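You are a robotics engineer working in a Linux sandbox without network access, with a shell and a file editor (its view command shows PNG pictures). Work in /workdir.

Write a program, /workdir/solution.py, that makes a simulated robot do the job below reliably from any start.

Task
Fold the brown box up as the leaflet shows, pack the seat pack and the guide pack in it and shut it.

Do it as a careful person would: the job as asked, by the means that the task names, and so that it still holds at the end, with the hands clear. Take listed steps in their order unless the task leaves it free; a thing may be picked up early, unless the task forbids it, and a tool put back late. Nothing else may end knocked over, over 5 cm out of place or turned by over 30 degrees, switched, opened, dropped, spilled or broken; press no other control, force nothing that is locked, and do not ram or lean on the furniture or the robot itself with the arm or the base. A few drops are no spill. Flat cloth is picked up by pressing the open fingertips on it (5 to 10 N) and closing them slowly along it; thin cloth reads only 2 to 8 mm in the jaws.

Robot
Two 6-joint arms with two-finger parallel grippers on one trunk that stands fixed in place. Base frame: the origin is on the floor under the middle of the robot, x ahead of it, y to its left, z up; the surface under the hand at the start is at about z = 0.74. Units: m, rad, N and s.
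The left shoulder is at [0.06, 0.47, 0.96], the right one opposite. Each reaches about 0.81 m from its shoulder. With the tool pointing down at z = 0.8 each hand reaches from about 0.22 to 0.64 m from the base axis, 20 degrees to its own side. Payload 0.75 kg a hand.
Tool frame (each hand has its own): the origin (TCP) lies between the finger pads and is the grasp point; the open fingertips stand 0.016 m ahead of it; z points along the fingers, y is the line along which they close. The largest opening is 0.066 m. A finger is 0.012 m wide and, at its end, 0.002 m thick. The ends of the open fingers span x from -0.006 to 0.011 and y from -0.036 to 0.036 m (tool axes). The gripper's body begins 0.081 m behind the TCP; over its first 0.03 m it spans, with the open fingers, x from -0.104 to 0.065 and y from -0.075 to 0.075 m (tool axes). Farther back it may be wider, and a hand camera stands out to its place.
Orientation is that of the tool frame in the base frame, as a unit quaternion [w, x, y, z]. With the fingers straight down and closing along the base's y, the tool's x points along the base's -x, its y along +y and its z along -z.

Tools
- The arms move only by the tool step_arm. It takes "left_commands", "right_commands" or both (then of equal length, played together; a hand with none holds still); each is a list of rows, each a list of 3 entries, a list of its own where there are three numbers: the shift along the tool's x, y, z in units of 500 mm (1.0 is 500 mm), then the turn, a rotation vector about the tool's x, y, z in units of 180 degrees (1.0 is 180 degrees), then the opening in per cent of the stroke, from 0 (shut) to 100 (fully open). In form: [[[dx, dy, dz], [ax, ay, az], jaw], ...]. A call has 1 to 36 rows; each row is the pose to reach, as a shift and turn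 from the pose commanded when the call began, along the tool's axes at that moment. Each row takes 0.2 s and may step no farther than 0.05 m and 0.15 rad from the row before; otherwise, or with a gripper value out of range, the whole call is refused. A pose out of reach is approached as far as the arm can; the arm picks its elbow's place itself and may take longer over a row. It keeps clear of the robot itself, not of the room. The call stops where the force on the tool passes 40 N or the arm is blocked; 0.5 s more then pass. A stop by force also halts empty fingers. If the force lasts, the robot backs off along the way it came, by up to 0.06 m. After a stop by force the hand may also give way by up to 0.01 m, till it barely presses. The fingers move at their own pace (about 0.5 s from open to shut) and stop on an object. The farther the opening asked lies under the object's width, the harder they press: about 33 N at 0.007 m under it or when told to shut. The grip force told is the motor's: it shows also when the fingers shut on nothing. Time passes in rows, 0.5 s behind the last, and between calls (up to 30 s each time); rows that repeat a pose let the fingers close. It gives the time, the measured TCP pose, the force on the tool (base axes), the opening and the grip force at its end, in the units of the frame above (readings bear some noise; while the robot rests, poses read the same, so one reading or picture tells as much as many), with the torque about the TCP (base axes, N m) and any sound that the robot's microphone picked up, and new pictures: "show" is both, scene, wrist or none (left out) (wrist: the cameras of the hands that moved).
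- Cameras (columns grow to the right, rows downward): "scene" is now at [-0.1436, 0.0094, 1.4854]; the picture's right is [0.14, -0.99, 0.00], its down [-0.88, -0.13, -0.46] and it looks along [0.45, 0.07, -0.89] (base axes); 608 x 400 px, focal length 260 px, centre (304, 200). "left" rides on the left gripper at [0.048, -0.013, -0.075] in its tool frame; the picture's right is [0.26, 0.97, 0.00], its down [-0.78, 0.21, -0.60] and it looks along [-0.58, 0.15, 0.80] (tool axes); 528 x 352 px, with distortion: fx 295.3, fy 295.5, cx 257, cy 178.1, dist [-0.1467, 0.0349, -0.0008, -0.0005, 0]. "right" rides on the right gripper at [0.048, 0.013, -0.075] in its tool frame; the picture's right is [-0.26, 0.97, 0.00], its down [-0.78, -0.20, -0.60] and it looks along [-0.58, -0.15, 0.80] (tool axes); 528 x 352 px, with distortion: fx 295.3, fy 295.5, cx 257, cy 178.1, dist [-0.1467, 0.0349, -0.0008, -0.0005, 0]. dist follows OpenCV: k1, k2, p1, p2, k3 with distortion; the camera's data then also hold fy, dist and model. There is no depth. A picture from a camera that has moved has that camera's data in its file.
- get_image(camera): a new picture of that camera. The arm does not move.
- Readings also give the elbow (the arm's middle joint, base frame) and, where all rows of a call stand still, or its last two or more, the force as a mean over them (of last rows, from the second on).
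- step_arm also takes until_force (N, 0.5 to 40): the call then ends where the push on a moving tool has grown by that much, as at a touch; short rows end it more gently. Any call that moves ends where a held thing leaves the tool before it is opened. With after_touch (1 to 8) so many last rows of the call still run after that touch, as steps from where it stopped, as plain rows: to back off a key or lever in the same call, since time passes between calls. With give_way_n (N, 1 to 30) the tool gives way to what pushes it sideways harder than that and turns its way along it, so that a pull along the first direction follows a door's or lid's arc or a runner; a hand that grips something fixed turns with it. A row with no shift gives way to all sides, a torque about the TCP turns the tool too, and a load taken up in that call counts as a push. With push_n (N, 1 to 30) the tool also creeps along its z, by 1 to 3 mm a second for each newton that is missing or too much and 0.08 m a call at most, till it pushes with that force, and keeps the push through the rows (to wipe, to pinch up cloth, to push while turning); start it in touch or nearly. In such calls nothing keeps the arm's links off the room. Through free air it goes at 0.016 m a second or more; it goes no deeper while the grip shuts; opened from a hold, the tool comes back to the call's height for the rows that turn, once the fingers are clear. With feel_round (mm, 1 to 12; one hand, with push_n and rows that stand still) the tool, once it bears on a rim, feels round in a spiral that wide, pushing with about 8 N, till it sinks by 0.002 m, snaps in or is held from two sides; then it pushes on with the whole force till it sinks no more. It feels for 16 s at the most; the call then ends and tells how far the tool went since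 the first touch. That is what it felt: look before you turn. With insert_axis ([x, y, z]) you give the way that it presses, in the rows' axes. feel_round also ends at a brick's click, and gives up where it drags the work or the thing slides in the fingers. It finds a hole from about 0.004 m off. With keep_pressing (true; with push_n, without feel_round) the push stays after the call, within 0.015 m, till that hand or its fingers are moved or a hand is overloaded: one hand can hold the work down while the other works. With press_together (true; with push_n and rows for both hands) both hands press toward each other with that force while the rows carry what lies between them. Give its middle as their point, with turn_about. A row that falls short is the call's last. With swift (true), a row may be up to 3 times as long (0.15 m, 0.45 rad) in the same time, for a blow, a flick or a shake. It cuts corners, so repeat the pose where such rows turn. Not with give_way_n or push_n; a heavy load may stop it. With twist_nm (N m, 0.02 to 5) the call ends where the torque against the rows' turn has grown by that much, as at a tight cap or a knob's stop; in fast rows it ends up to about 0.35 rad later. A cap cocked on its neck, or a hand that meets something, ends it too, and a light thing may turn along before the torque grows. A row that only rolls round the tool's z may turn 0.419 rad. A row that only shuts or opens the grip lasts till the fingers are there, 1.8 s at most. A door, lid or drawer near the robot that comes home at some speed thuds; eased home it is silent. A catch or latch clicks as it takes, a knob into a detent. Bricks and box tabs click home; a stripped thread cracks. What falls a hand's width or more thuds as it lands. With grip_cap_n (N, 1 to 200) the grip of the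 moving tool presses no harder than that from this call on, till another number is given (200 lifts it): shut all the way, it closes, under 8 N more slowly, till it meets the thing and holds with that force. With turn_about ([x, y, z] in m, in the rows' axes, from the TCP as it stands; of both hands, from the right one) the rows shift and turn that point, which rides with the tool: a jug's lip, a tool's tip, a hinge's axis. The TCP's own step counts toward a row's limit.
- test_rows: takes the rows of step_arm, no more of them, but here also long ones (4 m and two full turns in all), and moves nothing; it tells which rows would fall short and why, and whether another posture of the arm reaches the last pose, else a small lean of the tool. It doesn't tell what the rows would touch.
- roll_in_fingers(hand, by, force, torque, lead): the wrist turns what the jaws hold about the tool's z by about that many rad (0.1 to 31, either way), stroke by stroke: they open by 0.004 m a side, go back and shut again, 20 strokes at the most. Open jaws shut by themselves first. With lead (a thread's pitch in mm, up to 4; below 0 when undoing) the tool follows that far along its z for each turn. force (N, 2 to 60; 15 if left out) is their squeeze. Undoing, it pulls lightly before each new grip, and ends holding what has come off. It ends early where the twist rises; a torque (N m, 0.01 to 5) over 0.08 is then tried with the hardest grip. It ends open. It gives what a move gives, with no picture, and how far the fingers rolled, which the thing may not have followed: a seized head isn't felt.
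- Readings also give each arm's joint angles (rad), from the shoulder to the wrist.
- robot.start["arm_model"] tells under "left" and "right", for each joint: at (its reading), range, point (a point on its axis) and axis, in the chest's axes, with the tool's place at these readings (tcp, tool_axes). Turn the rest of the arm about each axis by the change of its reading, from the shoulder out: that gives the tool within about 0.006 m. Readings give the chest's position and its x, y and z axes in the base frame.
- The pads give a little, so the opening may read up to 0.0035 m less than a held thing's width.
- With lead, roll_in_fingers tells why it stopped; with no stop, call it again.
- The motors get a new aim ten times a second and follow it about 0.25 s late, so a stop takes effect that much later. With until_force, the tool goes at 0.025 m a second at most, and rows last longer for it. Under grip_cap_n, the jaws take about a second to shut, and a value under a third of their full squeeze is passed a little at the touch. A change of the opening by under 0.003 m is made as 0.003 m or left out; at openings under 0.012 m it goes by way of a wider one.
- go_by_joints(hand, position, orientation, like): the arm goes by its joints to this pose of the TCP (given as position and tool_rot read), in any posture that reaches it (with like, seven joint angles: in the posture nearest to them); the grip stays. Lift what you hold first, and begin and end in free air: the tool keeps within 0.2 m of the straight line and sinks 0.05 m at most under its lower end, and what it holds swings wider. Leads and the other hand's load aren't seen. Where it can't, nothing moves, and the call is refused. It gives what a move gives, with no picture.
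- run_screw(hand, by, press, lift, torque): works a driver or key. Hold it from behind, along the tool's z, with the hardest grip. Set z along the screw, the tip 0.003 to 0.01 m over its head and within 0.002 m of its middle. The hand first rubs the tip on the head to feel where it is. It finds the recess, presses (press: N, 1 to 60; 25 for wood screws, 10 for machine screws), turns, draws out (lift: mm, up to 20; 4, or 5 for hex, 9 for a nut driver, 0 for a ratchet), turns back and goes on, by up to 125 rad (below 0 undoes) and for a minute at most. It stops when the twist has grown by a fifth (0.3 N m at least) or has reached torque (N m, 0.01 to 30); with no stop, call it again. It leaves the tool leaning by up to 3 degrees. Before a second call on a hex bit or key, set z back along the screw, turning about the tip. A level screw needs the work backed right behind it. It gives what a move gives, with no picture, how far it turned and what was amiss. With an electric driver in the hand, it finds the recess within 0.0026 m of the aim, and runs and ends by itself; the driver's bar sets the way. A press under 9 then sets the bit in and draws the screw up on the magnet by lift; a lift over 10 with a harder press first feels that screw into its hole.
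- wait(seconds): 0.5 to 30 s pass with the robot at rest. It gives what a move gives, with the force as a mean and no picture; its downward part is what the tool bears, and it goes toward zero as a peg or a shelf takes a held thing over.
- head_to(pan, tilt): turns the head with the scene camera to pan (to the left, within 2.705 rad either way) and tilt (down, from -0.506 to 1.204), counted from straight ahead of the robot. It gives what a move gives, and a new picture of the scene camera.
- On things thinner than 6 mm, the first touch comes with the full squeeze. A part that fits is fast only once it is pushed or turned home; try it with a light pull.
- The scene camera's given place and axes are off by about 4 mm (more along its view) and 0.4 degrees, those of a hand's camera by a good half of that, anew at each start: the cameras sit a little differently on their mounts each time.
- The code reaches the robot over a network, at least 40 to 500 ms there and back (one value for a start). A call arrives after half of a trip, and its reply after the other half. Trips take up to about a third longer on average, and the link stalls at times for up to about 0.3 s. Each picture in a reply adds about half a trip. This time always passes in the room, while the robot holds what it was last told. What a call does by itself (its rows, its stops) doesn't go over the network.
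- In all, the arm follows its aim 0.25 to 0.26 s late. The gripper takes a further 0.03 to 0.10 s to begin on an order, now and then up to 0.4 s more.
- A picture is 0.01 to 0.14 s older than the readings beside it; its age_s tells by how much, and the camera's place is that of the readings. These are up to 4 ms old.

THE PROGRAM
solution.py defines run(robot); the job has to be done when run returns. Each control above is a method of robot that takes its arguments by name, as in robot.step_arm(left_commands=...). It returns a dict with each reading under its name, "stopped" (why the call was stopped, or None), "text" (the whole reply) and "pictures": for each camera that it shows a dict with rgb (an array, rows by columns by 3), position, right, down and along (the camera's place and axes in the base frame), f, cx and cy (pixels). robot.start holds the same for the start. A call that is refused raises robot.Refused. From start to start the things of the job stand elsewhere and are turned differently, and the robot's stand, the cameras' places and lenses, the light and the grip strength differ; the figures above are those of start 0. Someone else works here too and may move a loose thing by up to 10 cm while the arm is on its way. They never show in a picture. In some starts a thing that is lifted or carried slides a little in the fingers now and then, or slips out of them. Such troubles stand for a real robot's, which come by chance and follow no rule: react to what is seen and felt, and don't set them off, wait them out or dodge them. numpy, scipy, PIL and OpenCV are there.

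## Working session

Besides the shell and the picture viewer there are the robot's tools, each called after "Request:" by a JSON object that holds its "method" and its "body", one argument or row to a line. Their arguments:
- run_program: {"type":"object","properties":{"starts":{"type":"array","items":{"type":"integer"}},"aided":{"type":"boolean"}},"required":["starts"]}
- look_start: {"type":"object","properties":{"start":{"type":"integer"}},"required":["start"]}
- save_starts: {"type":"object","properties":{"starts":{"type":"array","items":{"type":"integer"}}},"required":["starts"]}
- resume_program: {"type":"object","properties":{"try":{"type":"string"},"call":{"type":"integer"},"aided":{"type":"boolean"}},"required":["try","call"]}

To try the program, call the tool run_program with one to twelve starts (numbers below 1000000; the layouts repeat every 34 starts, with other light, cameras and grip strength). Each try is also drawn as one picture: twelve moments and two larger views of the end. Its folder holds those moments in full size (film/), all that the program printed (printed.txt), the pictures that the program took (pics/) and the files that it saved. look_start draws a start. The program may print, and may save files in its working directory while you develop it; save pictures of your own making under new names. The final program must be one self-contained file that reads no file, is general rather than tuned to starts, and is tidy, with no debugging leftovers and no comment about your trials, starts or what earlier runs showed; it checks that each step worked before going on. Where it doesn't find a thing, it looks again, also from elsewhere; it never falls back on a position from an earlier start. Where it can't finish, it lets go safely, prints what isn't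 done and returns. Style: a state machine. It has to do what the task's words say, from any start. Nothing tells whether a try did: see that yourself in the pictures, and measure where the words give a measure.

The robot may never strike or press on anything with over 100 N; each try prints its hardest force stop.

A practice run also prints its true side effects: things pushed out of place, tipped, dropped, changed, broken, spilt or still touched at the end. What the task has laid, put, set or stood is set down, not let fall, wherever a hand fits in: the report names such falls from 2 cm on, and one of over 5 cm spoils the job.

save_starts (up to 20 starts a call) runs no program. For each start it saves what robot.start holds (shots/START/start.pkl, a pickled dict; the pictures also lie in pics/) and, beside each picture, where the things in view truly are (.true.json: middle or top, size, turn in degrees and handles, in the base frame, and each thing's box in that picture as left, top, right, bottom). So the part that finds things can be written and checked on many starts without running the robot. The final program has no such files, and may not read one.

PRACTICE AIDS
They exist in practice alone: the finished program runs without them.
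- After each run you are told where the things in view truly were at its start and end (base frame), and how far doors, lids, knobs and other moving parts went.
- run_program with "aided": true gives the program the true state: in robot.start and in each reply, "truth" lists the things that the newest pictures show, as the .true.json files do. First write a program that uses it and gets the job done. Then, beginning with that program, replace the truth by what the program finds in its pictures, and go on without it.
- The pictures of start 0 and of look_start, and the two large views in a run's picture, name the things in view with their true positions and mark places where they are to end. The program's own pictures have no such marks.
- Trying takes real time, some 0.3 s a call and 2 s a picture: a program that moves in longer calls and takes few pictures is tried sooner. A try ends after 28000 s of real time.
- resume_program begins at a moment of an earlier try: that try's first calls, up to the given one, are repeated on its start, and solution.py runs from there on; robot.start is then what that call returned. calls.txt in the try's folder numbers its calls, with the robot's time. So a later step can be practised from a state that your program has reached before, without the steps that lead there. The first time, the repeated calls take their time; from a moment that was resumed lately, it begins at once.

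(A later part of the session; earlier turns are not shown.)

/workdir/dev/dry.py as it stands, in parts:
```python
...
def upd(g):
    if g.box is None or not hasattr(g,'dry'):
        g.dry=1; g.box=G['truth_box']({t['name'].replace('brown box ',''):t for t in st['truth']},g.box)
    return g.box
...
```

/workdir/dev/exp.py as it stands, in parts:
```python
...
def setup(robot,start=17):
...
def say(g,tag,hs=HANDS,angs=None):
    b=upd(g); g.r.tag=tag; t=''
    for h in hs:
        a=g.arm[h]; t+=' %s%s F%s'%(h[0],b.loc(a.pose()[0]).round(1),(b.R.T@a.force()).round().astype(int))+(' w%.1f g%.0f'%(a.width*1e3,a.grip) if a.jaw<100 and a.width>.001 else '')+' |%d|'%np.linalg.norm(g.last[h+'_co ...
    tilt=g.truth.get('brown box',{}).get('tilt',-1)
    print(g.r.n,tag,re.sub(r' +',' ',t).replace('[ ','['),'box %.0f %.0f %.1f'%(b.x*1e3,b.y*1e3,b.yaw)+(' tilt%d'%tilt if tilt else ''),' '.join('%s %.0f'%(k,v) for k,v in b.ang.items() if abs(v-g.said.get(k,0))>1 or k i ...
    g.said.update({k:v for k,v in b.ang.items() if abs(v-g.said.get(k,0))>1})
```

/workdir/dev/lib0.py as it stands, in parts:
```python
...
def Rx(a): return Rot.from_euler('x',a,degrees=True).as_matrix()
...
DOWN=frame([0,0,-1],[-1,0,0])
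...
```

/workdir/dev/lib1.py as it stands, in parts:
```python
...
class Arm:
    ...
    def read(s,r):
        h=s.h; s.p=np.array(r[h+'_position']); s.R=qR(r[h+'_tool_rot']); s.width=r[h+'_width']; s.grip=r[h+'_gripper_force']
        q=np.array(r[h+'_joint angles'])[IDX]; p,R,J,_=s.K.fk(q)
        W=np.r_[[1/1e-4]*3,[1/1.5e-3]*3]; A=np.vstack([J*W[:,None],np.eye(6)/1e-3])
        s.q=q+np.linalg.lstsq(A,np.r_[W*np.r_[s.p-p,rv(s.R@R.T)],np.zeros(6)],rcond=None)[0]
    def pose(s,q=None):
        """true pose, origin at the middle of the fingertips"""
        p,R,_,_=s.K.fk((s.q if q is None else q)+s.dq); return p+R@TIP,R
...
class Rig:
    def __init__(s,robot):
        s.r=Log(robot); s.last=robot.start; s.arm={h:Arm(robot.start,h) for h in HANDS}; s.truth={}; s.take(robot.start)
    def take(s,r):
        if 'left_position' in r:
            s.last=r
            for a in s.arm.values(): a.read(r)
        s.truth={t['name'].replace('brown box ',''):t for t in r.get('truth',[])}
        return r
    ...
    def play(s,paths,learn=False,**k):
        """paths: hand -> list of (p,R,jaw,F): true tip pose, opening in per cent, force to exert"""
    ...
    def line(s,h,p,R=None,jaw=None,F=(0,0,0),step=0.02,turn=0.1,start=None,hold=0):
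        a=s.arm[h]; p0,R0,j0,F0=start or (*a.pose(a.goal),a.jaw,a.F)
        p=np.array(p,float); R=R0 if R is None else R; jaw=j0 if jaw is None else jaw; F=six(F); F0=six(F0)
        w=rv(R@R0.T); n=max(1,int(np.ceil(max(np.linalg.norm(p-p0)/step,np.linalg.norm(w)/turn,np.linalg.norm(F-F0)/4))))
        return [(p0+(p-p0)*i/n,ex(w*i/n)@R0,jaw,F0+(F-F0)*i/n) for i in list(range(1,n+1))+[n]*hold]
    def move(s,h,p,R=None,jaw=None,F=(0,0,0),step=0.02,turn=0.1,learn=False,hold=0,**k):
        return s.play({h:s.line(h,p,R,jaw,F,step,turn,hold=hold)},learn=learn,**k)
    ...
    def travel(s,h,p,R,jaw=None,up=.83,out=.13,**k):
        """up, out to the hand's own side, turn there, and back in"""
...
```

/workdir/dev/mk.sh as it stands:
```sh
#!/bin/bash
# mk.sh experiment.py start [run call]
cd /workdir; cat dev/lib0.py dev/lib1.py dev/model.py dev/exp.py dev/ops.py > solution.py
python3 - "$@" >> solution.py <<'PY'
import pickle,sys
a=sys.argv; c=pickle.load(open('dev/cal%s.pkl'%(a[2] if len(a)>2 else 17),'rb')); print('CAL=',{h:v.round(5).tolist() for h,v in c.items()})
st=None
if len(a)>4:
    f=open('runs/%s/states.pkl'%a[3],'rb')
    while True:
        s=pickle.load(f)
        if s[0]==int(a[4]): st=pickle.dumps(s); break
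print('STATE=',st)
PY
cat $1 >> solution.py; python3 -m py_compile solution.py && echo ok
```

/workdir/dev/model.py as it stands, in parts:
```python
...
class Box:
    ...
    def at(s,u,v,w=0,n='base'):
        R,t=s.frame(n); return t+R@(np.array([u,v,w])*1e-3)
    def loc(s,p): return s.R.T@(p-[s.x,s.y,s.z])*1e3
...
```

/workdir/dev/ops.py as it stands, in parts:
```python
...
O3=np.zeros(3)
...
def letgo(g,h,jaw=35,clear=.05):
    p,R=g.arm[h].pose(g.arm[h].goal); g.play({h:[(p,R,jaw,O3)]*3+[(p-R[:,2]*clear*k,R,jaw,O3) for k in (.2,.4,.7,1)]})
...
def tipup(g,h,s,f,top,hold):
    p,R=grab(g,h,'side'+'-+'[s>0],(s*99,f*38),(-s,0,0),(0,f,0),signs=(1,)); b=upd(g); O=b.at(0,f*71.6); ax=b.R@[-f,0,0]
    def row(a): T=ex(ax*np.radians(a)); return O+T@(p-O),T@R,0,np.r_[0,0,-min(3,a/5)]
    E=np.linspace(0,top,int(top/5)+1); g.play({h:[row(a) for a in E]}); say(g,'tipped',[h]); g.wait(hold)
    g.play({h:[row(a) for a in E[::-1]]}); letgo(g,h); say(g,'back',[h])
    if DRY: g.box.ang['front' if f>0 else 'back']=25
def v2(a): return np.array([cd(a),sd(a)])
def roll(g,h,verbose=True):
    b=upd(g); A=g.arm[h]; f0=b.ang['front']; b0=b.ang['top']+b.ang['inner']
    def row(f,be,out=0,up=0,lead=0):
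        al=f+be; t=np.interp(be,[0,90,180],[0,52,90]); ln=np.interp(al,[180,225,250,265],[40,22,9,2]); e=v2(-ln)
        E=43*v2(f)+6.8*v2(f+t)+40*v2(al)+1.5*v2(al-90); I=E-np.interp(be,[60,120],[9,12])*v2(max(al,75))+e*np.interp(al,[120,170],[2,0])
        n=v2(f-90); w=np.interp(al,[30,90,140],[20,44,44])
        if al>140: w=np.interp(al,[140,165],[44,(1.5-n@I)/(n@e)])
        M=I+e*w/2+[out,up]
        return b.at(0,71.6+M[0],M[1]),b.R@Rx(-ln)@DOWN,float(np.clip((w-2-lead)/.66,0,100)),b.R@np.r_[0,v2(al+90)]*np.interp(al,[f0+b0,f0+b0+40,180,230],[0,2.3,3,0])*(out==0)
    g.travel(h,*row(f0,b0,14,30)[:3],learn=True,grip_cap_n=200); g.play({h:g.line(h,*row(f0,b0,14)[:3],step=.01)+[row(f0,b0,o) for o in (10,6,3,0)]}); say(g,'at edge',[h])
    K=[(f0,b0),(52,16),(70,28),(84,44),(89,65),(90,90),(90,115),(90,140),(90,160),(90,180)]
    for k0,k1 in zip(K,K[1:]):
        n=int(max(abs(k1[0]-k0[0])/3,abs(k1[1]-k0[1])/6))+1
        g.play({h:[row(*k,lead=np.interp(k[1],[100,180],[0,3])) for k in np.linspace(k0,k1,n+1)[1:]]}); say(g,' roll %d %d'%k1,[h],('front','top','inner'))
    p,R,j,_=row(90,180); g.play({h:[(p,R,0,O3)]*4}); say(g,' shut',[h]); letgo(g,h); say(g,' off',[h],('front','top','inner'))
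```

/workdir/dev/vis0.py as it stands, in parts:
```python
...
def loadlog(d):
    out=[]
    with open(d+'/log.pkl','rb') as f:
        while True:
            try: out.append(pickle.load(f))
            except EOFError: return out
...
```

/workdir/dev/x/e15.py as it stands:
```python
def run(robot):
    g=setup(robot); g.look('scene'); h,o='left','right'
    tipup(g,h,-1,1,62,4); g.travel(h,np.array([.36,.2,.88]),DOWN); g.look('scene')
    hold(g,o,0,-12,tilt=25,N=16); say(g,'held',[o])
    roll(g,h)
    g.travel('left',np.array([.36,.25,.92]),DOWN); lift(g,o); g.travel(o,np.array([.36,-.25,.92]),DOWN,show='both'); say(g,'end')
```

```bash
cd /workdir; python3 - <<'E'
s=open('dev/ops.py').read()
a=s.index('def roll'); s=s[:a]+'''def roll(g,h,skip=False):
    b=upd(g); A=g.arm[h]; k0=[b.ang[n] for n in ('front','top','inner')]; a0=sum(k0)
    def row(f,t,i,out=0,up=0):
        al=f+t+i; E=43*v2(f)+6.8*v2(f+t)+40*v2(al)+1.5*v2(al-90); I=E-np.interp(al,[130,190,270],[9,13,8])*v2(max(al,75)); n=v2(f-90)
        ln=40 if al<150 else float(np.clip(np.degrees(np.arctan2(I[1]-np.interp(al,[190,270],[24,11]),1.5-I[0])),0,40)); e=v2(-ln); I+=e*np.interp(al,[120,170],[2,0])
        w=np.interp(al,[30,90,140],[18,44,44])
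        if al>140: w=np.interp(al,[140,170],[44,(1.5-n@I)/(n@e)+2])-np.interp(al,[225,270],[0,5])
        M=I+e*w/2+[out,up]; F=v2(al+90)*np.interp(al,[a0,a0+40,110,150,200],[0,2.3,2.5,4,5])
        if al>180: F=np.array([-.5,-np.interp(al,[180,200,240,270],[4.6,5,4,4])])
        return b.at(0,71.6+M[0],M[1]),b.R@Rx(-ln)@DOWN,float(np.clip((w-2)/.66,0,100)),b.R@np.r_[0,F]*(out==0)
    if not skip: g.travel(h,*row(*k0,14,30)[:3],learn=True,grip_cap_n=200); g.play({h:g.line(h,*row(*k0,14)[:3],step=.01)+[row(*k0,o) for o in (10,6,3,0)]}); say(g,'at edge',[h])
    K=np.array([k0,(52,9,7),(76,8,7),(89,12,9),(90,35,12),(90,60,13),(90,88,15),(90,92,35),(90,92,55),(90,90,75),(90,90,90)])
    for k0,k1 in zip(K,K[1:]):
        n=int(abs((k1-k0)/[3,6,6]).max())+1
        g.play({h:[row(*k) for k in np.linspace(k0,k1,n+1)[1:]]}); print('   want',b.loc(row(*k1)[0]).round(1)[1:],end=' '); say(g,' roll %d %d %d'%tuple(k1),[h],('front','top','inner'))
    p,R,j,F=row(90,90,90); g.play({h:[(p,R,0,F*k) for k in (1,1,1,1.5,2,2.5,3,3)]}); say(g,' shut',[h],('front','top','inner')); print(g.last['text'][-300:]); letgo(g,h); say(g,' off',[h],('front','top','inner'))
'''
s=s.replace("(s*99,f*38),(-s,0,0),(0,f,0)","(s*99,f*46),(-s,0,0),(0,f,0)").replace("return O+T@(p-O),T@R,0,np.r_[0,0,-min(3,a/5)]","return O+T@(p-O)+Z*min(.004,a*3e-4),T@R,0,O3")
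open('dev/ops.py','w').write(s)
E
dev/mk.sh dev/x/e15.py 17 034_start17 127; python3 dev/dry.py 034_start17 127 | tail -3
```

```text
ok
time 76 gaps {'l.rail/cam': (0.0, 60)}
left lo [ 0.42  0.08  0.91 -0.1   0.21 -2.91] hi [1.15 0.96 2.14 2.47 1.36 1.  ] min|q5| 0.21
right lo [ 0.54  0.1   1.62 -0.02  0.57  0.56] hi [0.77 0.73 1.92 0.6  1.21 1.99] min|q5| 0.57
```

Request:
{"method": "resume_program", "body": {
  "try": "034_start17",
  "call": 127,
  "aided": true
}}

```text
start 17: the program ran to its end; ended at 506 s after 28 calls; force stops 0; side effects: none; picture: runs/036_start17/film.png
truly, at the start (base frame, m): brown box middle [0.388, 0.015, 0.741], turned 175.0 degrees; seat pack middle [0.349, 0.347, 0.752], turned 72.0 degrees; brown box inside top [0.388, 0.013, 0.743], turned 175.0 degrees; guide pack middle [0.453, 0.274, 0.75], turned -45.0 degrees; brown box right side middle [0.285, 0.024, 0.741], turned to 0.0 degrees (shut 90.0, open 0.0); brown box right back ear middle [0.277, -0.068, 0.741], turned to 0.0 degrees (shut 90.0, open 0.0); brown box back wall middle [0.38, -0.078, 0.741], turned to -0.0 degrees (shut 90.0, open 0.0); brown box right front ear middle [0.293, 0.119, 0.741], turned to -0.0 degrees (shut 90.0, open 0.0); brown box right lid wing middle [0.279, -0.16, 0.741], turned to 0.0 degrees (shut 90.0, open 0.0); brown box front wall middle [0.396, 0.108, 0.741], turned to -0.0 degrees (shut 90.0, open 0.0); brown box lid middle [0.372, -0.166, 0.741], turned to 0.0 degrees (shut 90.0, open 0.0); brown box inner wall middle [0.4, 0.157, 0.741], turned to 0.0 degrees (shut 90.0, open 0.0); brown box wall top middle [0.398, 0.133, 0.741], turned to -0.0 degrees (shut 90.0, open 0.0); brown box left side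 middle [0.491, 0.006, 0.741], turned to 0.0 degrees (shut 90.0, open 0.0); brown box left back ear middle [0.482, -0.086, 0.741], turned to 0.0 degrees (shut 90.0, open 0.0); brown box left front ear middle [0.498, 0.101, 0.741], turned to -0.0 degrees (shut 90.0, open 0.0)
truly, at the end (base frame, m): brown box middle [0.389, -0.051, 0.742], turned -179.0 degrees; seat pack middle [0.349, 0.347, 0.752], turned 72.0 degrees; brown box inside top [0.389, -0.053, 0.743], turned -179.0 degrees; guide pack middle [0.453, 0.274, 0.75], turned -45.0 degrees; brown box lid middle [0.392, -0.233, 0.742], turned to 0.1 degrees (shut 90.0, open 0.0); brown box right lid wing middle [0.299, -0.237, 0.742], turned to 0.0 degrees (shut 90.0, open 0.0); brown box lid flap middle [0.394, -0.316, 0.742], turned to -0.2 degrees (shut 90.0, open 0.0); brown box right back ear middle [0.33, -0.121, 0.766], turned to 88.4 degrees (shut 90.0, open 0.0); brown box back wall middle [0.391, -0.145, 0.742], turned to -0.0 degrees (shut 90.0, open 0.0); brown box left lid wing middle [0.485, -0.234, 0.742], turned to 0.2 degrees (shut 90.0, open 0.0); brown box left back ear middle [0.449, -0.12, 0.764], turned to 87.2 degrees (shut 90.0, open 0.0); brown box wall top middle [0.387, 0.046, 0.778], turned to 55.4 degrees (shut 90.0, open 0.0); brown box inner wall middle [0.387, 0.03, 0.796], turned to 31.7 degrees (shut 90.0, open 0.0); brown box right side middle [0.305, -0.053, 0.763], turned to 83.0 degrees (shut 90.0, open 0.0); brown box front wall middle [0.387, 0.034, 0.758], turned to 50.6 degrees (shut 90.0, open 0.0); brown box left side middle [0.472, -0.05, 0.763], turned to 86.2 degrees (shut 90.0, open 0.0)
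truly, parts that move: brown box right side turns from 90 (shut) to 0 (open) degrees: 0 at the start, 0 to 90.3 on the way, 83 at the end; brown box right back ear turns from 90 (shut) to 0 (open) degrees: 0 at the start, 0 to 88.4 on the way, 88.4 at the end; brown box back wall turns from 90 (shut) to 0 (open) degrees: -0 at the start, -13.1 to 2.4 on the way, -0 at the end; brown box right front ear turns from 90 (shut) to 0 (open) degrees: -0 at the start, -0 to -0 on the way, -0 at the end; brown box right lid wing turns from 90 (shut) to 0 (open) degrees: 0 at the start, 0 to 0.1 on the way, 0 at the end; brown box front wall turns from 90 (shut) to 0 (open) degrees: -0 at the start, -0 to 91.7 on the way, 50.6 at the end; brown box lid turns from 90 (shut) to 0 (open) degrees: 0 at the start, -10.1 to 0.2 on the way, 0.1 at the end; brown box inner wall turns from 90 (shut) to 0 (open) degrees: 0 at the start, 0 to 60.5 on the way, 31.7 at the end
```

```bash
cd /workdir; cat $(ls -dt runs/*/ | head -1)out.txt
```

```text
130 gripped side-  l[-84.8 46.3 14.6] F[1 0 -3] w1.9 g29 |8| box 386 -53 -0.4 side+ 84 fear+ 87 bear+ 87 side- 83 fear- 87 bear- 88
131 tipped  l[-85.7 46.1 14.3] F[2 -3 5] w2.1 g29 |9| box 384 -25 -1.3 tilt40 front 29 top 6 inner 5 back -13 lid -10
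134 back  l[-94.7 45.2 68. ] F[-1 1 5] w22.9 g0 |8| box 388 -49 1.5 front 14 top 1 inner 1 back -0 lid 0
138 held  r[-2.5 -13.2 3.5] F[1 1 -11] |16| box 389 -49 1.3 
140 at edge  l[0.4 165.7 5. ] F[0 -3 -5] w15.8 g0 |13| box 389 -49 1.3 
   want [130.1  55.3] 141  roll 52 9 7  l[-0.2 129.6 56.6] F[-1 -2 -1] w32.2 g0 |10| box 389 -49 1.3 front 52 top 8 inner 7 side- 82
   want [102.1  64.1] 142  roll 76 8 7  l[-0.8 100.9 64.4] F[1 -4 -3] w42.7 g0 |16| box 389 -49 1.3 front 76 top 7 inner 6 side- 80
   want [80.2 63.9] 143  roll 89 12 9  l[-1.2 80.3 62.2] F[0 -3 -3] w42.7 g0 |17| box 389 -49 1.3 front 91 top 8 inner 6 fear+ 90
   want [64.3 55.5] 144  roll 90 35 12  l[0.2 64.1 61.6] F[0 -4 -8] w42.9 g0 |16| box 389 -49 1.3 front 92 top 20 inner 13 fear+ 104
   want [56.5 41.3] 145  roll 90 60 13  l[-0.1 55.2 48.3] F[2 -5 -10] w43.4 g2 |13| box 389 -49 1.1 front 91 top 45 inner 12 fear+ 100
   want [56.5 30.7] 146  roll 90 88 15  l[-0.1 56. 35.5] F[0 -1 -5] w37.8 g2 |16| box 388 -50 1.1 front 88 top 79 inner 14 side+ 86 fear+ 95 side- 86
   want [58.  22.9] 147  roll 90 92 35  l[-0.3 57.4 29.2] F[0 0 -7] w33.0 g1 |19| box 388 -50 1.1 front 88 top 97 inner 13 side+ 90 fear+ 91 side- 90
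   want [60.5 17.4] 148  roll 90 92 55  l[0.2 59.8 26.8] F[-1 1 -1] w26.2 g7 |26| box 388 -50 1.3 front 88 top 98 inner 28
   want [63.5 13.4] 149  roll 90 90 75  l[0.5 64.2 24.8] F[0 0 0] w16.3 g9 |31| box 389 -51 0.9 front 89 top 98 inner 56
   want [66.7 11. ] 150  roll 90 90 90  l[0.4 64.1 24.8] F[3 -4 -14] w14.7 g29 |22| box 389 -51 0.9 front 90 top 96 inner 60 fear+ 90
151  shut  l[0.4 64.1 24.8] F[1 -3 -17] w14.6 g29 |21| box 389 -51 0.9 front 90 top 96 inner 60
es: [0.759, 0.714, 0.0, 1.625, 0.569, 0.611, 1.778]
right_elbow: [0.235, -0.3041, 1.148]
left joints allow a turn about the tool's z of: [4.014, -1.92]
chest position: [-0.0004, 0.0001, 0.96]
chest axes: [[1.0, 0.0, 0.0005], [0.0, 1.0, -0.0002], [-0.0005, 0.0002, 1.0]]
head pan, tilt: [0.091, 1.127]
152  off  l[-1.3 67.9 62.5] F[-1 2 9] w23.7 g0 |8| box 389 -51 0.9 front 52 top 56 inner 32 side+ 86 fear+ 88 side- 83
155 end  l[-23.3 304.9 179.3] F[-1 0 0] w23.7 g0 |10| r[-31.7 -198.7 180.7] F[0 0 4] |8| box 389 -51 0.9 
```

```bash
cd /workdir; cat > dev/x/e16.py <<'E'
def run(robot):
    g=setup(robot); h,o='left','right'; A=g.arm[h]; T=('front','top','inner')
    p,R=g.arm[o].pose(); g.move(o,p,R); g.move(o,p+[0,-.03,.04],R); g.move(o,p+[0,-.12,.1],R,show='scene'); say(g,'holder off',[h],T)
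    p,R=A.pose()
    for cap,F in ((15,0),(15,3),(15,6),(15,0),(15,-5),(15,-10),(15,-15),(30,-15),(30,-22)):
        g.move(h,p,R,0,F=Z*F,hold=3,grip_cap_n=cap); say(g,'cap %d F %d'%(cap,F),[h],T); print('    ',{k:v for k,v in g.last.items() if 'sound' in k or 'hear' in k})
    g.move(h,*A.pose(),0); letgo(g,h); say(g,' off',[h],T)
E
dev/mk.sh dev/x/e16.py 17 036_start17 151
```

```text
ok
```

Request:
{"method": "resume_program", "body": {
  "try": "036_start17",
  "call": 151,
  "aided": true
}}

```text
start 17: the program ran to its end; ended at 515 s after 14 calls; force stops 0; side effects: set box front is still touched; set box inner is still touched; picture: runs/037_start17/film.png
truly, at the start (base frame, m): brown box middle [0.388, 0.015, 0.741], turned 175.0 degrees; seat pack middle [0.349, 0.347, 0.752], turned 72.0 degrees; brown box inside top [0.388, 0.013, 0.743], turned 175.0 degrees; guide pack middle [0.453, 0.274, 0.75], turned -45.0 degrees; brown box right side middle [0.285, 0.024, 0.741], turned to 0.0 degrees (shut 90.0, open 0.0); brown box right back ear middle [0.277, -0.068, 0.741], turned to 0.0 degrees (shut 90.0, open 0.0); brown box back wall middle [0.38, -0.078, 0.741], turned to -0.0 degrees (shut 90.0, open 0.0); brown box right front ear middle [0.293, 0.119, 0.741], turned to -0.0 degrees (shut 90.0, open 0.0); brown box right lid wing middle [0.279, -0.16, 0.741], turned to 0.0 degrees (shut 90.0, open 0.0); brown box front wall middle [0.396, 0.108, 0.741], turned to -0.0 degrees (shut 90.0, open 0.0); brown box lid middle [0.372, -0.166, 0.741], turned to 0.0 degrees (shut 90.0, open 0.0); brown box inner wall middle [0.4, 0.157, 0.741], turned to 0.0 degrees (shut 90.0, open 0.0); brown box wall top middle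 [0.398, 0.133, 0.741], turned to -0.0 degrees (shut 90.0, open 0.0); brown box left side middle [0.491, 0.006, 0.741], turned to 0.0 degrees (shut 90.0, open 0.0); brown box left back ear middle [0.482, -0.086, 0.741], turned to 0.0 degrees (shut 90.0, open 0.0); brown box left front ear middle [0.498, 0.101, 0.741], turned to -0.0 degrees (shut 90.0, open 0.0)
truly, at the end (base frame, m): brown box middle [0.389, -0.043, 0.779], turned -179.0 degrees; seat pack middle [0.349, 0.347, 0.752], turned 72.0 degrees; brown box inside top [0.389, -0.045, 0.78], turned -179.0 degrees; guide pack middle [0.453, 0.274, 0.75], turned -45.0 degrees; brown box wall top middle [0.388, 0.019, 0.834], turned to 83.3 degrees (shut 90.0, open 0.0); brown box inner wall middle [0.389, 0.002, 0.818], turned to 49.0 degrees (shut 90.0, open 0.0); brown box front wall middle [0.388, 0.025, 0.813], turned to 85.8 degrees (shut 90.0, open 0.0); brown box left front ear middle [0.443, 0.021, 0.812], turned to 89.3 degrees (shut 90.0, open 0.0); brown box left side middle [0.471, -0.046, 0.8], turned to 89.0 degrees (shut 90.0, open 0.0); brown box right side middle [0.307, -0.049, 0.8], turned to 89.0 degrees (shut 90.0, open 0.0); brown box lid middle [0.392, -0.223, 0.753], turned to 1.8 degrees (shut 90.0, open 0.0); brown box back wall middle [0.391, -0.135, 0.763], turned to 1.8 degrees (shut 90.0, open 0.0); brown box right back ear middle [0.333, -0.116, 0.788], turned to 88.4 degrees (shut 90.0, open 0.0); brown box left back ear middle [0.448, -0.115, 0.788], turned to 87.1 degrees (shut 90.0, open 0.0); brown box right lid wing middle [0.299, -0.227, 0.752], turned to 0.0 degrees (shut 90.0, open 0.0); brown box left lid wing middle [0.485, -0.224, 0.753], turned to 0.2 degrees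 (shut 90.0, open 0.0)
truly, parts that move: brown box right side turns from 90 (shut) to 0 (open) degrees: 0 at the start, 0 to 90.3 on the way, 89 at the end; brown box right back ear turns from 90 (shut) to 0 (open) degrees: 0 at the start, 0 to 88.4 on the way, 88.4 at the end; brown box back wall turns from 90 (shut) to 0 (open) degrees: -0 at the start, -13.1 to 2.4 on the way, 1.8 at the end; brown box right front ear turns from 90 (shut) to 0 (open) degrees: -0 at the start, -0 to -0 on the way, -0 at the end; brown box right lid wing turns from 90 (shut) to 0 (open) degrees: 0 at the start, 0 to 0.1 on the way, 0 at the end; brown box front wall turns from 90 (shut) to 0 (open) degrees: -0 at the start, -0 to 91.7 on the way, 85.8 at the end; brown box lid turns from 90 (shut) to 0 (open) degrees: 0 at the start, -10.1 to 1.8 on the way, 1.8 at the end; brown box inner wall turns from 90 (shut) to 0 (open) degrees: 0 at the start, 0 to 62.1 on the way, 49 at the end
```

```bash
cd /workdir; cat $(ls -dt runs/*/ | head -1)out.txt
```

```text
154 holder off  l[0.1 64.8 24.7] F[0 -1 -13] w14.4 g29 |23| box 389 -52 0.7 front 89 top 96 inner 61 side+ 90 fear+ 90 bear+ 87 side- 90 fear- 87 bear- 88
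155 cap 15 F 0  l[0.1 65.3 25.8] F[-1 2 7] w14.6 g15 |10| box 389 -54 0.9 front 88 top 96 inner 62
     {}
156 cap 15 F 3  l[0.3 65.1 25.4] F[0 0 1] w14.4 g14 |27| box 389 -54 0.9 tilt1 front 88 top 96 inner 62
     {}
157 cap 15 F 6  l[0.2 65.2 25.6] F[0 0 3] w14.4 g15 |13| box 390 -54 0.7 tilt1 front 88 top 96 inner 62
     {}
158 cap 15 F 0  l[0.1 65.3 25. ] F[0 1 -3] w14.4 g14 |5| box 390 -54 0.7 tilt1 front 88 top 96 inner 62
     {}
159 cap 15 F -5  l[-0.1 65.5 24.9] F[-1 1 -3] w14.6 g15 |26| box 390 -53 0.9 front 88 top 96 inner 62
     {}
160 cap 15 F -10  l[-0.2 65.5 25. ] F[-1 1 -7] w14.6 g15 |17| box 390 -53 0.9 front 88 top 96 inner 62
     {}
161 cap 15 F -15  l[-0.2 65.6 24.9] F[-1 2 -11] w14.4 g16 |12| box 390 -53 0.9 front 88 top 96 inner 62
     {}
162 cap 30 F -15  l[-0.2 65.5 24.9] F[-1 2 -12] w14.2 g29 |14| box 390 -53 0.9 front 88 top 96 inner 62
     {}
163 cap 30 F -22  l[-0.2 65.6 24.8] F[-1 2 -17] w14.1 g29 |25| box 390 -53 0.9 front 88 top 96 inner 62
     {}
165  off  l[0.6 62.1 28.1] F[-1 2 6] w24.0 g2 |9| box 389 -43 1.0 tilt10 front 86 top 83 inner 49 back 2 lid 2
```

```bash
cd /workdir; cat > dev/x/e16.py <<'E'
def run(robot):
    g=setup(robot); h,o='left','right'; A=g.arm[h]; T=('front','top','inner')
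    p,R=g.arm[o].pose(); g.move(o,p,R); g.move(o,p+[0,-.02,.045],R); g.move(o,p+[0,-.12,.1],R,show='scene'); say(g,'holder off',[h],T)
    p,R=A.pose()
    for cap,F in ((15,-5),(15,-10),(15,-15),(15,-20),(30,-15),(30,-22)):
        g.move(h,p,R,0,F=Z*F,hold=3,grip_cap_n=cap); say(g,'cap %d F %d'%(cap,F),[h],T); print('    ',{k:v for k,v in g.last.items() if not k.startswith(('left','right','chest','head','truth','text','pict','time'))})
    g.move(h,*A.pose(),0); letgo(g,h,70); say(g,' off',[h],T)
E
dev/mk.sh dev/x/e16.py 17 035_start17 150
```

```text
ok
```

Request:
{"method": "resume_program", "body": {
  "try": "035_start17",
  "call": 150,
  "aided": true
}}

```text
start 17: the program ran to its end; ended at 508 s after 11 calls; force stops 0; side effects: none; picture: runs/038_start17/film.png
truly, at the start (base frame, m): brown box middle [0.388, 0.015, 0.741], turned 175.0 degrees; seat pack middle [0.349, 0.347, 0.752], turned 72.0 degrees; brown box inside top [0.388, 0.013, 0.743], turned 175.0 degrees; guide pack middle [0.453, 0.274, 0.75], turned -45.0 degrees; brown box right side middle [0.285, 0.024, 0.741], turned to 0.0 degrees (shut 90.0, open 0.0); brown box right back ear middle [0.277, -0.068, 0.741], turned to 0.0 degrees (shut 90.0, open 0.0); brown box back wall middle [0.38, -0.078, 0.741], turned to -0.0 degrees (shut 90.0, open 0.0); brown box right front ear middle [0.293, 0.119, 0.741], turned to -0.0 degrees (shut 90.0, open 0.0); brown box right lid wing middle [0.279, -0.16, 0.741], turned to 0.0 degrees (shut 90.0, open 0.0); brown box front wall middle [0.396, 0.108, 0.741], turned to -0.0 degrees (shut 90.0, open 0.0); brown box lid middle [0.372, -0.166, 0.741], turned to 0.0 degrees (shut 90.0, open 0.0); brown box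 inner wall middle [0.4, 0.157, 0.741], turned to 0.0 degrees (shut 90.0, open 0.0); brown box wall top middle [0.398, 0.133, 0.741], turned to -0.0 degrees (shut 90.0, open 0.0); brown box left side middle [0.491, 0.006, 0.741], turned to 0.0 degrees (shut 90.0, open 0.0); brown box left back ear middle [0.482, -0.086, 0.741], turned to 0.0 degrees (shut 90.0, open 0.0); brown box left front ear middle [0.498, 0.101, 0.741], turned to -0.0 degrees (shut 90.0, open 0.0)
truly, at the end (base frame, m): brown box middle [0.386, -0.051, 0.741], turned -179.0 degrees; seat pack middle [0.349, 0.347, 0.752], turned 72.0 degrees; brown box inside top [0.386, -0.053, 0.743], turned -179.0 degrees; guide pack middle [0.453, 0.274, 0.75], turned -45.0 degrees; brown box inner wall middle [0.384, 0.028, 0.79], turned to 68.2 degrees (shut 90.0, open 0.0); brown box wall top middle [0.384, 0.047, 0.779], turned to 37.1 degrees (shut 90.0, open 0.0); brown box front wall middle [0.384, 0.034, 0.759], turned to 51.8 degrees (shut 90.0, open 0.0); brown box left front ear middle [0.441, 0.02, 0.765], turned to 87.5 degrees (shut 90.0, open 0.0); brown box lid middle [0.39, -0.232, 0.742], turned to 0.0 degrees (shut 90.0, open 0.0); brown box left side middle [0.469, -0.049, 0.763], turned to 86.2 degrees (shut 90.0, open 0.0); brown box back wall middle [0.388, -0.144, 0.742], turned to 0.0 degrees (shut 90.0, open 0.0); brown box right back ear middle [0.328, -0.121, 0.766], turned to 88.3 degrees (shut 90.0, open 0.0); brown box left back ear middle [0.446, -0.119, 0.764], turned to 87.1 degrees (shut 90.0, open 0.0); brown box right side middle [0.302, -0.053, 0.763], turned to 83.1 degrees (shut 90.0, open 0.0); brown box right lid wing middle [0.297, -0.237, 0.742], turned to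 0.2 degrees (shut 90.0, open 0.0); brown box left lid wing middle [0.483, -0.233, 0.742], turned to 0.2 degrees (shut 90.0, open 0.0)
truly, parts that move: brown box right side turns from 90 (shut) to 0 (open) degrees: 0 at the start, 0 to 87.9 on the way, 83.1 at the end; brown box right back ear turns from 90 (shut) to 0 (open) degrees: 0 at the start, 0 to 88.3 on the way, 88.3 at the end; brown box back wall turns from 90 (shut) to 0 (open) degrees: -0 at the start, -13.1 to 2.8 on the way, 0 at the end; brown box right front ear turns from 90 (shut) to 0 (open) degrees: -0 at the start, -0 to -0 on the way, -0 at the end; brown box right lid wing turns from 90 (shut) to 0 (open) degrees: 0 at the start, 0 to 0.2 on the way, 0.2 at the end; brown box front wall turns from 90 (shut) to 0 (open) degrees: -0 at the start, -0 to 91.6 on the way, 51.8 at the end; brown box lid turns from 90 (shut) to 0 (open) degrees: 0 at the start, -10.2 to 0.2 on the way, 0 at the end; brown box inner wall turns from 90 (shut) to 0 (open) degrees: 0 at the start, 0 to 115 on the way, 68.2 at the end
```

```bash
cd /workdir; cat $(ls -dt runs/*/ | head -1)out.txt
```

```text
153 holder off  l[1.1 67.1 25.5] F[0 -1 -5] w8.3 g29 |21| box 388 -52 1.1 front 90 top 66 inner 114 side+ 88 fear+ 90 bear+ 87 side- 88 fear- 90 bear- 88
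154 cap 15 F -5  l[1.1 67.3 25.6] F[-1 1 -2] w8.6 g15 |2| box 388 -52 1.1 front 90 top 66 inner 114
     {'stopped': None}
155 cap 15 F -10  l[1.1 66.9 26.1] F[-1 1 -6] w8.5 g15 |12| box 388 -52 1.1 tilt1 front 90 top 66 inner 114
     {'stopped': None}
156 cap 15 F -15  l[1.2 67.3 25.4] F[-1 1 -11] w8.5 g15 |14| box 388 -51 0.9 tilt2 front 90 top 66 inner 114
     {'stopped': None}
157 cap 15 F -20  l[1.8 67.6 24.5] F[-1 2 -14] w8.3 g15 |22| box 388 -51 1.3 tilt3 front 90 top 66 inner 114
     {'stopped': None}
158 cap 30 F -15  l[1.5 67.2 24.9] F[-1 1 -10] w8.2 g29 |18| box 388 -51 1.1 tilt2 front 90 top 65 inner 114
     {'stopped': None}
159 cap 30 F -22  l[1.5 67.1 24.7] F[-1 2 -15] w8.2 g29 |23| box 388 -51 1.1 tilt2 front 90 top 65 inner 115
     {'stopped': None}
161  off  l[2.9 70.9 75.3] F[0 1 7] w46.1 g0 |8| box 386 -51 1.3 front 52 top 37 inner 68 side+ 86 fear+ 88 side- 83
```

```bash
cd /workdir; python3 - <<'E'
exec(open('dev/vis0.py').read())
for d,i in (('037_start17',4),('038_start17',3)):
    L=loadlog('runs/'+d); r=L[i][2]
    for t in r['truth']:
        if any(k in t['name'] for k in('inner','wall top','front wall')) or t['name']=='brown box': print(t)
    print()
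r=pickle.load(open('shots/17/start.pkl','rb'))
import glob
T=json.load(open(sorted(glob.glob('shots/17/pics/*scene*.true.json'))[0]))
for t in (T if isinstance(T,list) else T.values()): 
    if 'inner' in str(t) or 'inside' in str(t) or 'goal' in str(t): print(t)
E
ls runs/037_start17/film runs/037_start17/pics
```

```text
{'name': 'brown box', 'centre': [0.389, -0.054, 0.742], 'size': [0.163, 0.143, 0.003], 'yaw': -179.0, 'tilt': 0, 'foot_top_z': [0.74, 0.744]}
{'name': 'brown box wall top', 'centre': [0.388, 0.015, 0.785], 'moves': 'turns', 'axis': [1.0, 0.01, 0.0], 'pivot': [0.388, 0.019, 0.785], 'now': 96.4, 'shut_open': [90.0, 0.0]}
{'name': 'brown box front wall', 'centre': [0.388, 0.019, 0.764], 'moves': 'turns', 'axis': [1.0, 0.01, 0.0], 'pivot': [0.388, 0.018, 0.742], 'now': 88.5, 'shut_open': [90.0, 0.0]}
{'name': 'brown box inner wall', 'centre': [0.388, 0.004, 0.765], 'handles': [[0.388, -0.001, 0.753]], 'moves': 'turns', 'axis': [1.0, 0.01, 0.0], 'pivot': [0.388, 0.012, 0.785], 'now': 61.9, 'shut_open': [90.0, 0.0]}

{'name': 'brown box', 'centre': [0.388, -0.052, 0.742], 'size': [0.163, 0.143, 0.003], 'yaw': -179.0, 'tilt': 0, 'foot_top_z': [0.74, 0.744]}
{'name': 'brown box wall top', 'centre': [0.387, 0.017, 0.786], 'moves': 'turns', 'axis': [1.0, 0.02, 0.0], 'pivot': [0.387, 0.02, 0.784], 'now': 66.1, 'shut_open': [90.0, 0.0]}
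{'name': 'brown box inner wall', 'centre': [0.387, 0.014, 0.766], 'handles': [[0.387, 0.014, 0.753]], 'moves': 'turns', 'axis': [1.0, 0.02, 0.0], 'pivot': [0.387, 0.014, 0.787], 'now': 113.7, 'shut_open': [90.0, 0.0]}
{'name': 'brown box front wall', 'centre': [0.387, 0.02, 0.763], 'moves': 'turns', 'axis': [1.0, 0.02, 0.0], 'pivot': [0.387, 0.02, 0.741], 'now': 90.2, 'shut_open': [90.0, 0.0]}

[{'name': 'brown box', 'centre': [0.388, 0.015, 0.741], 'size': [0.163, 0.143, 0.003], 'yaw': 175.0, 'tilt': 0, 'foot_top_z': [0.74, 0.743], 'box': [293, 136, 337, 177]}, {'name': 'seat pack', 'centre': [0.349, 0.347, 0.752], 'size': [0.078, 0.042, 0.024], 'yaw': 72.0, 'tilt': 0, 'foot_top_z': [0.74, 0.764], 'box': [214, 148, 239, 166]}, {'name': 'brown box inside', 'top': [0.388, 0.013, 0.743], 'size': [0.136, 0.106], 'yaw': 175.0}, {'name': 'guide pack', 'centre': [0.453, 0.274, 0.75], 'size': [0.06, 0.046, 0.02], 'yaw': -45.0, 'tilt': 0, 'foot_top_z': [0.74, 0.76], 'box': [241, 128, 261, 146]}, {'name': 'brown box right side', 'centre': [0.285, 0.024, 0.741], 'moves': 'turns', 'axis': [0.09, 1.0, 0.0], 'pivot': [0.307, 0.022, 0.741], 'now': 0.0, 'shut_open': [90.0, 0.0], 'box': [292, 171, 331, 187]}, {'name': 'brown box right back ear', 'centre': [0.277, -0.068, 0.741], 'handles': [[0.28, -0.087, 0.741]], 'moves': 'turns', 'axis': [-1.0, 0.09, 0.0], 'pivot': [0.279, -0.044, 0.741], 'now': 0.0, 'shut_open': [90.0, 0.0], 'box': [330, 178, 345, 188]}, {'name': 'brown box back wall', 'centre': [0.38, -0.078, 0.741], 'moves': 'turns', 'axis': [-1.0, 0.09, 0.0], 'pivot': [0.382, -0.056, 0.741], 'now': -0.0, 'shut_open': [90.0, 0.0], 'box': [332, 141, 349, 179]}, {'name': 'brown box right front ear', 'centre': [0.293, 0.119, 0.741], 'handles': [[0.299, 0.139, 0.741]], 'moves': 'turns',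 'axis': [1.0, -0.09, 0.0], 'pivot': [0.29, 0.092, 0.741], 'now': -0.0, 'shut_open': [90.0, 0.0], 'box': [277, 170, 294, 181]}, {'name': 'brown box right lid wing', 'centre': [0.279, -0.16, 0.741], 'handles': [[0.268, -0.169, 0.741]], 'moves': 'turns', 'axis': [0.09, 1.0, 0.0], 'pivot': [0.295, -0.159, 0.741], 'now': 0.0, 'shut_open': [90.0, 0.0], 'box': [346, 178, 379, 191]}, {'name': 'brown box front wall', 'centre': [0.396, 0.108, 0.741], 'moves': 'turns', 'axis': [1.0, -0.09, 0.0], 'pivot': [0.394, 0.086, 0.741], 'now': -0.0, 'shut_open': [90.0, 0.0], 'box': [281, 135, 301, 172]}, {'name': 'brown box lid', 'centre': [0.372, -0.166, 0.741], 'moves': 'turns', 'axis': [-1.0, 0.09, 0.0], 'pivot': [0.378, -0.099, 0.741], 'now': 0.0, 'shut_open': [90.0, 0.0], 'box': [344, 144, 383, 183]}, {'name': 'brown box inner wall', 'centre': [0.4, 0.157, 0.741], 'handles': [[0.401, 0.17, 0.741]], 'moves': 'turns', 'axis': [1.0, -0.09, 0.0], 'pivot': [0.398, 0.136, 0.741], 'now': 0.0, 'shut_open': [90.0, 0.0], 'box': [269, 135, 289, 169]}, {'name': 'brown box wall top', 'centre': [0.398, 0.133, 0.741], 'moves': 'turns', 'axis': [1.0, -0.09, 0.0], 'pivot': [0.398, 0.129, 0.741], 'now': -0.0, 'shut_open': [90.0, 0.0], 'box': [280, 136, 290, 169]}, {'name': 'brown box left side', 'centre': [0.491, 0.006, 0.741], 'moves': 'turns', 'axis': [-0.09, -1.0, 0.0], 'pivot': [0.469, 0.008, 0.741], 'now': 0.0, 'shut_open': [90.0, 0.0], 'box': [302, 128, 338, 141]}, {'name': 'brown box left back ear', 'centre': [0.482, -0.086, 0.741], 'handles': [[0.472, -0.103, 0.741]], 'moves': 'turns', 'axis': [-1.0, 0.09, 0.0], 'pivot': [0.485, -0.062, 0.741], 'now': 0.0, 'shut_open': [90.0, 0.0], 'box': [337, 133, 350, 142]}, {'name': 'brown box left front ear', 'centre': [0.498, 0.101, 0.741], 'handles': [[0.491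, 0.123, 0.741]], 'moves': 'turns', 'axis': [1.0, -0.09, 0.0], 'pivot': [0.497, 0.074, 0.741], 'now': -0.0, 'shut_open': [90.0, 0.0], 'box': [288, 128, 303, 136]}]
runs/037_start17/film:
00_429s.png
01_429s.png
02_453s.png
03_453s.png
04_453s.png
05_478s.png
06_478s.png
07_497s.png
08_497s.png
09_497s.png
10_515s.png
11_515s.png

runs/037_start17/pics:
196_scene.json
196_scene.png
```

View /workdir/runs/038_start17/film.png

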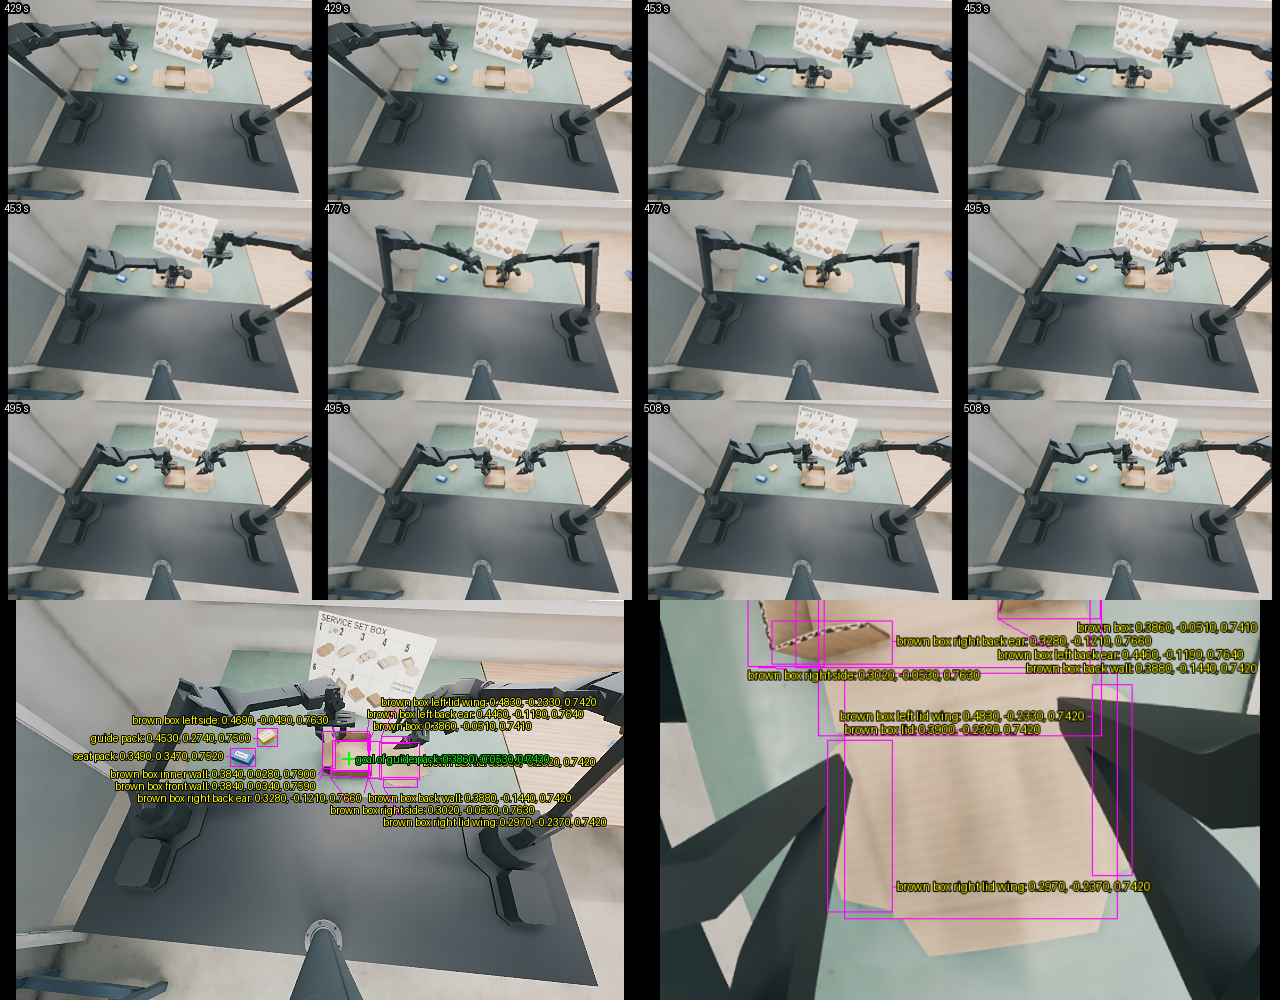

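```bash
cd /workdir; python3 - <<'E'
s=open('dev/ops.py').read()
s=s.replace("def roll(g,h,skip=False):","def roll(g,h,o,skip=0):").replace("a0=sum(k0)\n","a0=sum(k0) if not skip else 14\n")
s=s.replace("(90,92,35),(90,92,55),(90,90,75),(90,90,90)])\n    for k0,k1 in zip(K,K[1:]):\n","(90,95,30),(90,93,55),(90,78,82),(90,70,100),(90,68,107),(90,67,113)])\n    for k0,k1 in zip(K[skip:],K[skip+1:]):\n        if k1[1]==88: p,R=g.arm[o].pose(); r=g.line(o,p,R); r+=g.line(o,p+b.R@[0,-.01,.05],R,start=r[-1]); r+=g.line(o,p+b.R@[0,-.12,.1],R,start=r[-1]); g.play({o:r})\n")
s=s.replace("[4.6,5,4,4]","[4.6,5,2,0]").replace("p,R,j,F=row(90,90,90); g.play({h:[(p,R,0,F*k) for k in (1,1,1,1.5,2,2.5,3,3)]})","p,R,j,F=row(90,80,100); g.play({h:[(p,R,0,-Z*k) for k in (0,0,0,2,4,6,8,8)]},grip_cap_n=15)").replace("print(g.last['text'][-300:]); letgo(g,h);","letgo(g,h,70);")
open('dev/ops.py','w').write(s)
s=open('dev/exp.py').read()
s=s.replace("*[l for l in g.last['text'].split('\\n') if 'sound' in l or 'heard' in l])","*g.heard); g.heard.clear()")
open('dev/exp.py','w').write(s)
s=open('dev/lib1.py').read()
s=s.replace("s.truth={}; s.take(robot.start)","s.truth={}; s.heard=[]; s.take(robot.start)").replace("    def take(s,r):\n","    def take(s,r):\n        s.heard+=[l for l in r.get('text','').split('\\n') if re.search('sound|heard|click|microph|thud',l)]\n")
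open('dev/lib1.py','w').write(s)
E
cat > dev/x/e16.py <<'E'
def run(robot):
    g=setup(robot); h,o='left','right'; A=g.arm[h]; T=('front','top','inner')
    roll(g,h,o,5)
    g.travel('left',np.array([.36,.25,.92]),DOWN,show='both'); say(g,'end')
E
dev/mk.sh dev/x/e16.py 17 036_start17 145;python3 dev/dry.py 036_start17 145 | tail -3
```

```text
ok
   want [56.5 30.7]    want [57.8 23.4]    want [60.6 17.1]    want [62.7 15.2]    want [64.8 13.8]    want [65.9 13.2]    want [67.  12.7] time 21 gaps {}
left lo [0.61 0.08 1.04 0.03 0.53 0.03] hi [0.92 0.9  1.85 1.04 1.18 0.98] min|q5| 0.53
right lo [0.53 0.28 1.62 0.5  0.61 1.62] hi [0.76 0.72 1.92 0.57 0.79 1.84] min|q5| 0.61
```

Request:
{"method": "resume_program", "body": {
  "try": "036_start17",
  "call": 145,
  "aided": true
}}

```text
start 17: the program ran to its end; ended at 503 s after 11 calls; force stops 0; side effects: none; picture: runs/039_start17/film.png
truly, at the start (base frame, m): brown box middle [0.388, 0.015, 0.741], turned 175.0 degrees; seat pack middle [0.349, 0.347, 0.752], turned 72.0 degrees; brown box inside top [0.388, 0.013, 0.743], turned 175.0 degrees; guide pack middle [0.453, 0.274, 0.75], turned -45.0 degrees; brown box right side middle [0.285, 0.024, 0.741], turned to 0.0 degrees (shut 90.0, open 0.0); brown box right back ear middle [0.277, -0.068, 0.741], turned to 0.0 degrees (shut 90.0, open 0.0); brown box back wall middle [0.38, -0.078, 0.741], turned to -0.0 degrees (shut 90.0, open 0.0); brown box right front ear middle [0.293, 0.119, 0.741], turned to -0.0 degrees (shut 90.0, open 0.0); brown box right lid wing middle [0.279, -0.16, 0.741], turned to 0.0 degrees (shut 90.0, open 0.0); brown box front wall middle [0.396, 0.108, 0.741], turned to -0.0 degrees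 (shut 90.0, open 0.0); brown box lid middle [0.372, -0.166, 0.741], turned to 0.0 degrees (shut 90.0, open 0.0); brown box inner wall middle [0.4, 0.157, 0.741], turned to 0.0 degrees (shut 90.0, open 0.0); brown box wall top middle [0.398, 0.133, 0.741], turned to -0.0 degrees (shut 90.0, open 0.0); brown box left side middle [0.491, 0.006, 0.741], turned to 0.0 degrees (shut 90.0, open 0.0); brown box left back ear middle [0.482, -0.086, 0.741], turned to 0.0 degrees (shut 90.0, open 0.0); brown box left front ear middle [0.498, 0.101, 0.741], turned to -0.0 degrees (shut 90.0, open 0.0)
truly, at the end (base frame, m): brown box middle [0.39, -0.041, 0.742], turned -178.0 degrees; seat pack middle [0.349, 0.347, 0.752], turned 72.0 degrees; brown box inside top [0.39, -0.043, 0.743], turned -178.0 degrees; guide pack middle [0.453, 0.274, 0.75], turned -45.0 degrees; brown box lid middle [0.396, -0.223, 0.742], turned to 0.0 degrees (shut 90.0, open 0.0); brown box back wall middle [0.393, -0.135, 0.742], turned to -0.0 degrees (shut 90.0, open 0.0); brown box right back ear middle [0.333, -0.112, 0.766], turned to 88.3 degrees (shut 90.0, open 0.0); brown box left back ear middle [0.451, -0.109, 0.764], turned to 87.0 degrees (shut 90.0, open 0.0); brown box right lid wing middle [0.303, -0.228, 0.742], turned to 0.0 degrees (shut 90.0, open 0.0); brown box left lid wing middle [0.489, -0.223, 0.742], turned to 0.3 degrees (shut 90.0, open 0.0); brown box lid flap middle [0.398, -0.306, 0.742], turned to -0.2 degrees (shut 90.0, open 0.0); brown box right side middle [0.306, -0.044, 0.763], turned to 83.1 degrees (shut 90.0, open 0.0); brown box left side middle [0.473, -0.039, 0.763], turned to 86.2 degrees (shut 90.0, open 0.0); brown box inner wall middle [0.388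, 0.038, 0.795], turned to 33.0 degrees (shut 90.0, open 0.0); brown box wall top middle [0.388, 0.056, 0.779], turned to 56.2 degrees (shut 90.0, open 0.0); brown box front wall middle [0.388, 0.044, 0.759], turned to 51.8 degrees (shut 90.0, open 0.0)
truly, parts that move: brown box right side turns from 90 (shut) to 0 (open) degrees: 0 at the start, 0 to 90.5 on the way, 83.1 at the end; brown box right back ear turns from 90 (shut) to 0 (open) degrees: 0 at the start, 0 to 88.3 on the way, 88.3 at the end; brown box back wall turns from 90 (shut) to 0 (open) degrees: -0 at the start, -13.1 to 2.4 on the way, -0 at the end; brown box right front ear turns from 90 (shut) to 0 (open) degrees: -0 at the start, -0 to -0 on the way, -0 at the end; brown box right lid wing turns from 90 (shut) to 0 (open) degrees: 0 at the start, 0 to 0.1 on the way, 0 at the end; brown box front wall turns from 90 (shut) to 0 (open) degrees: -0 at the start, -0 to 91.7 on the way, 51.8 at the end; brown box lid turns from 90 (shut) to 0 (open) degrees: 0 at the start, -10.1 to 0.2 on the way, 0 at the end; brown box inner wall turns from 90 (shut) to 0 (open) degrees: 0 at the start, 0 to 61.3 on the way, 33 at the end
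```

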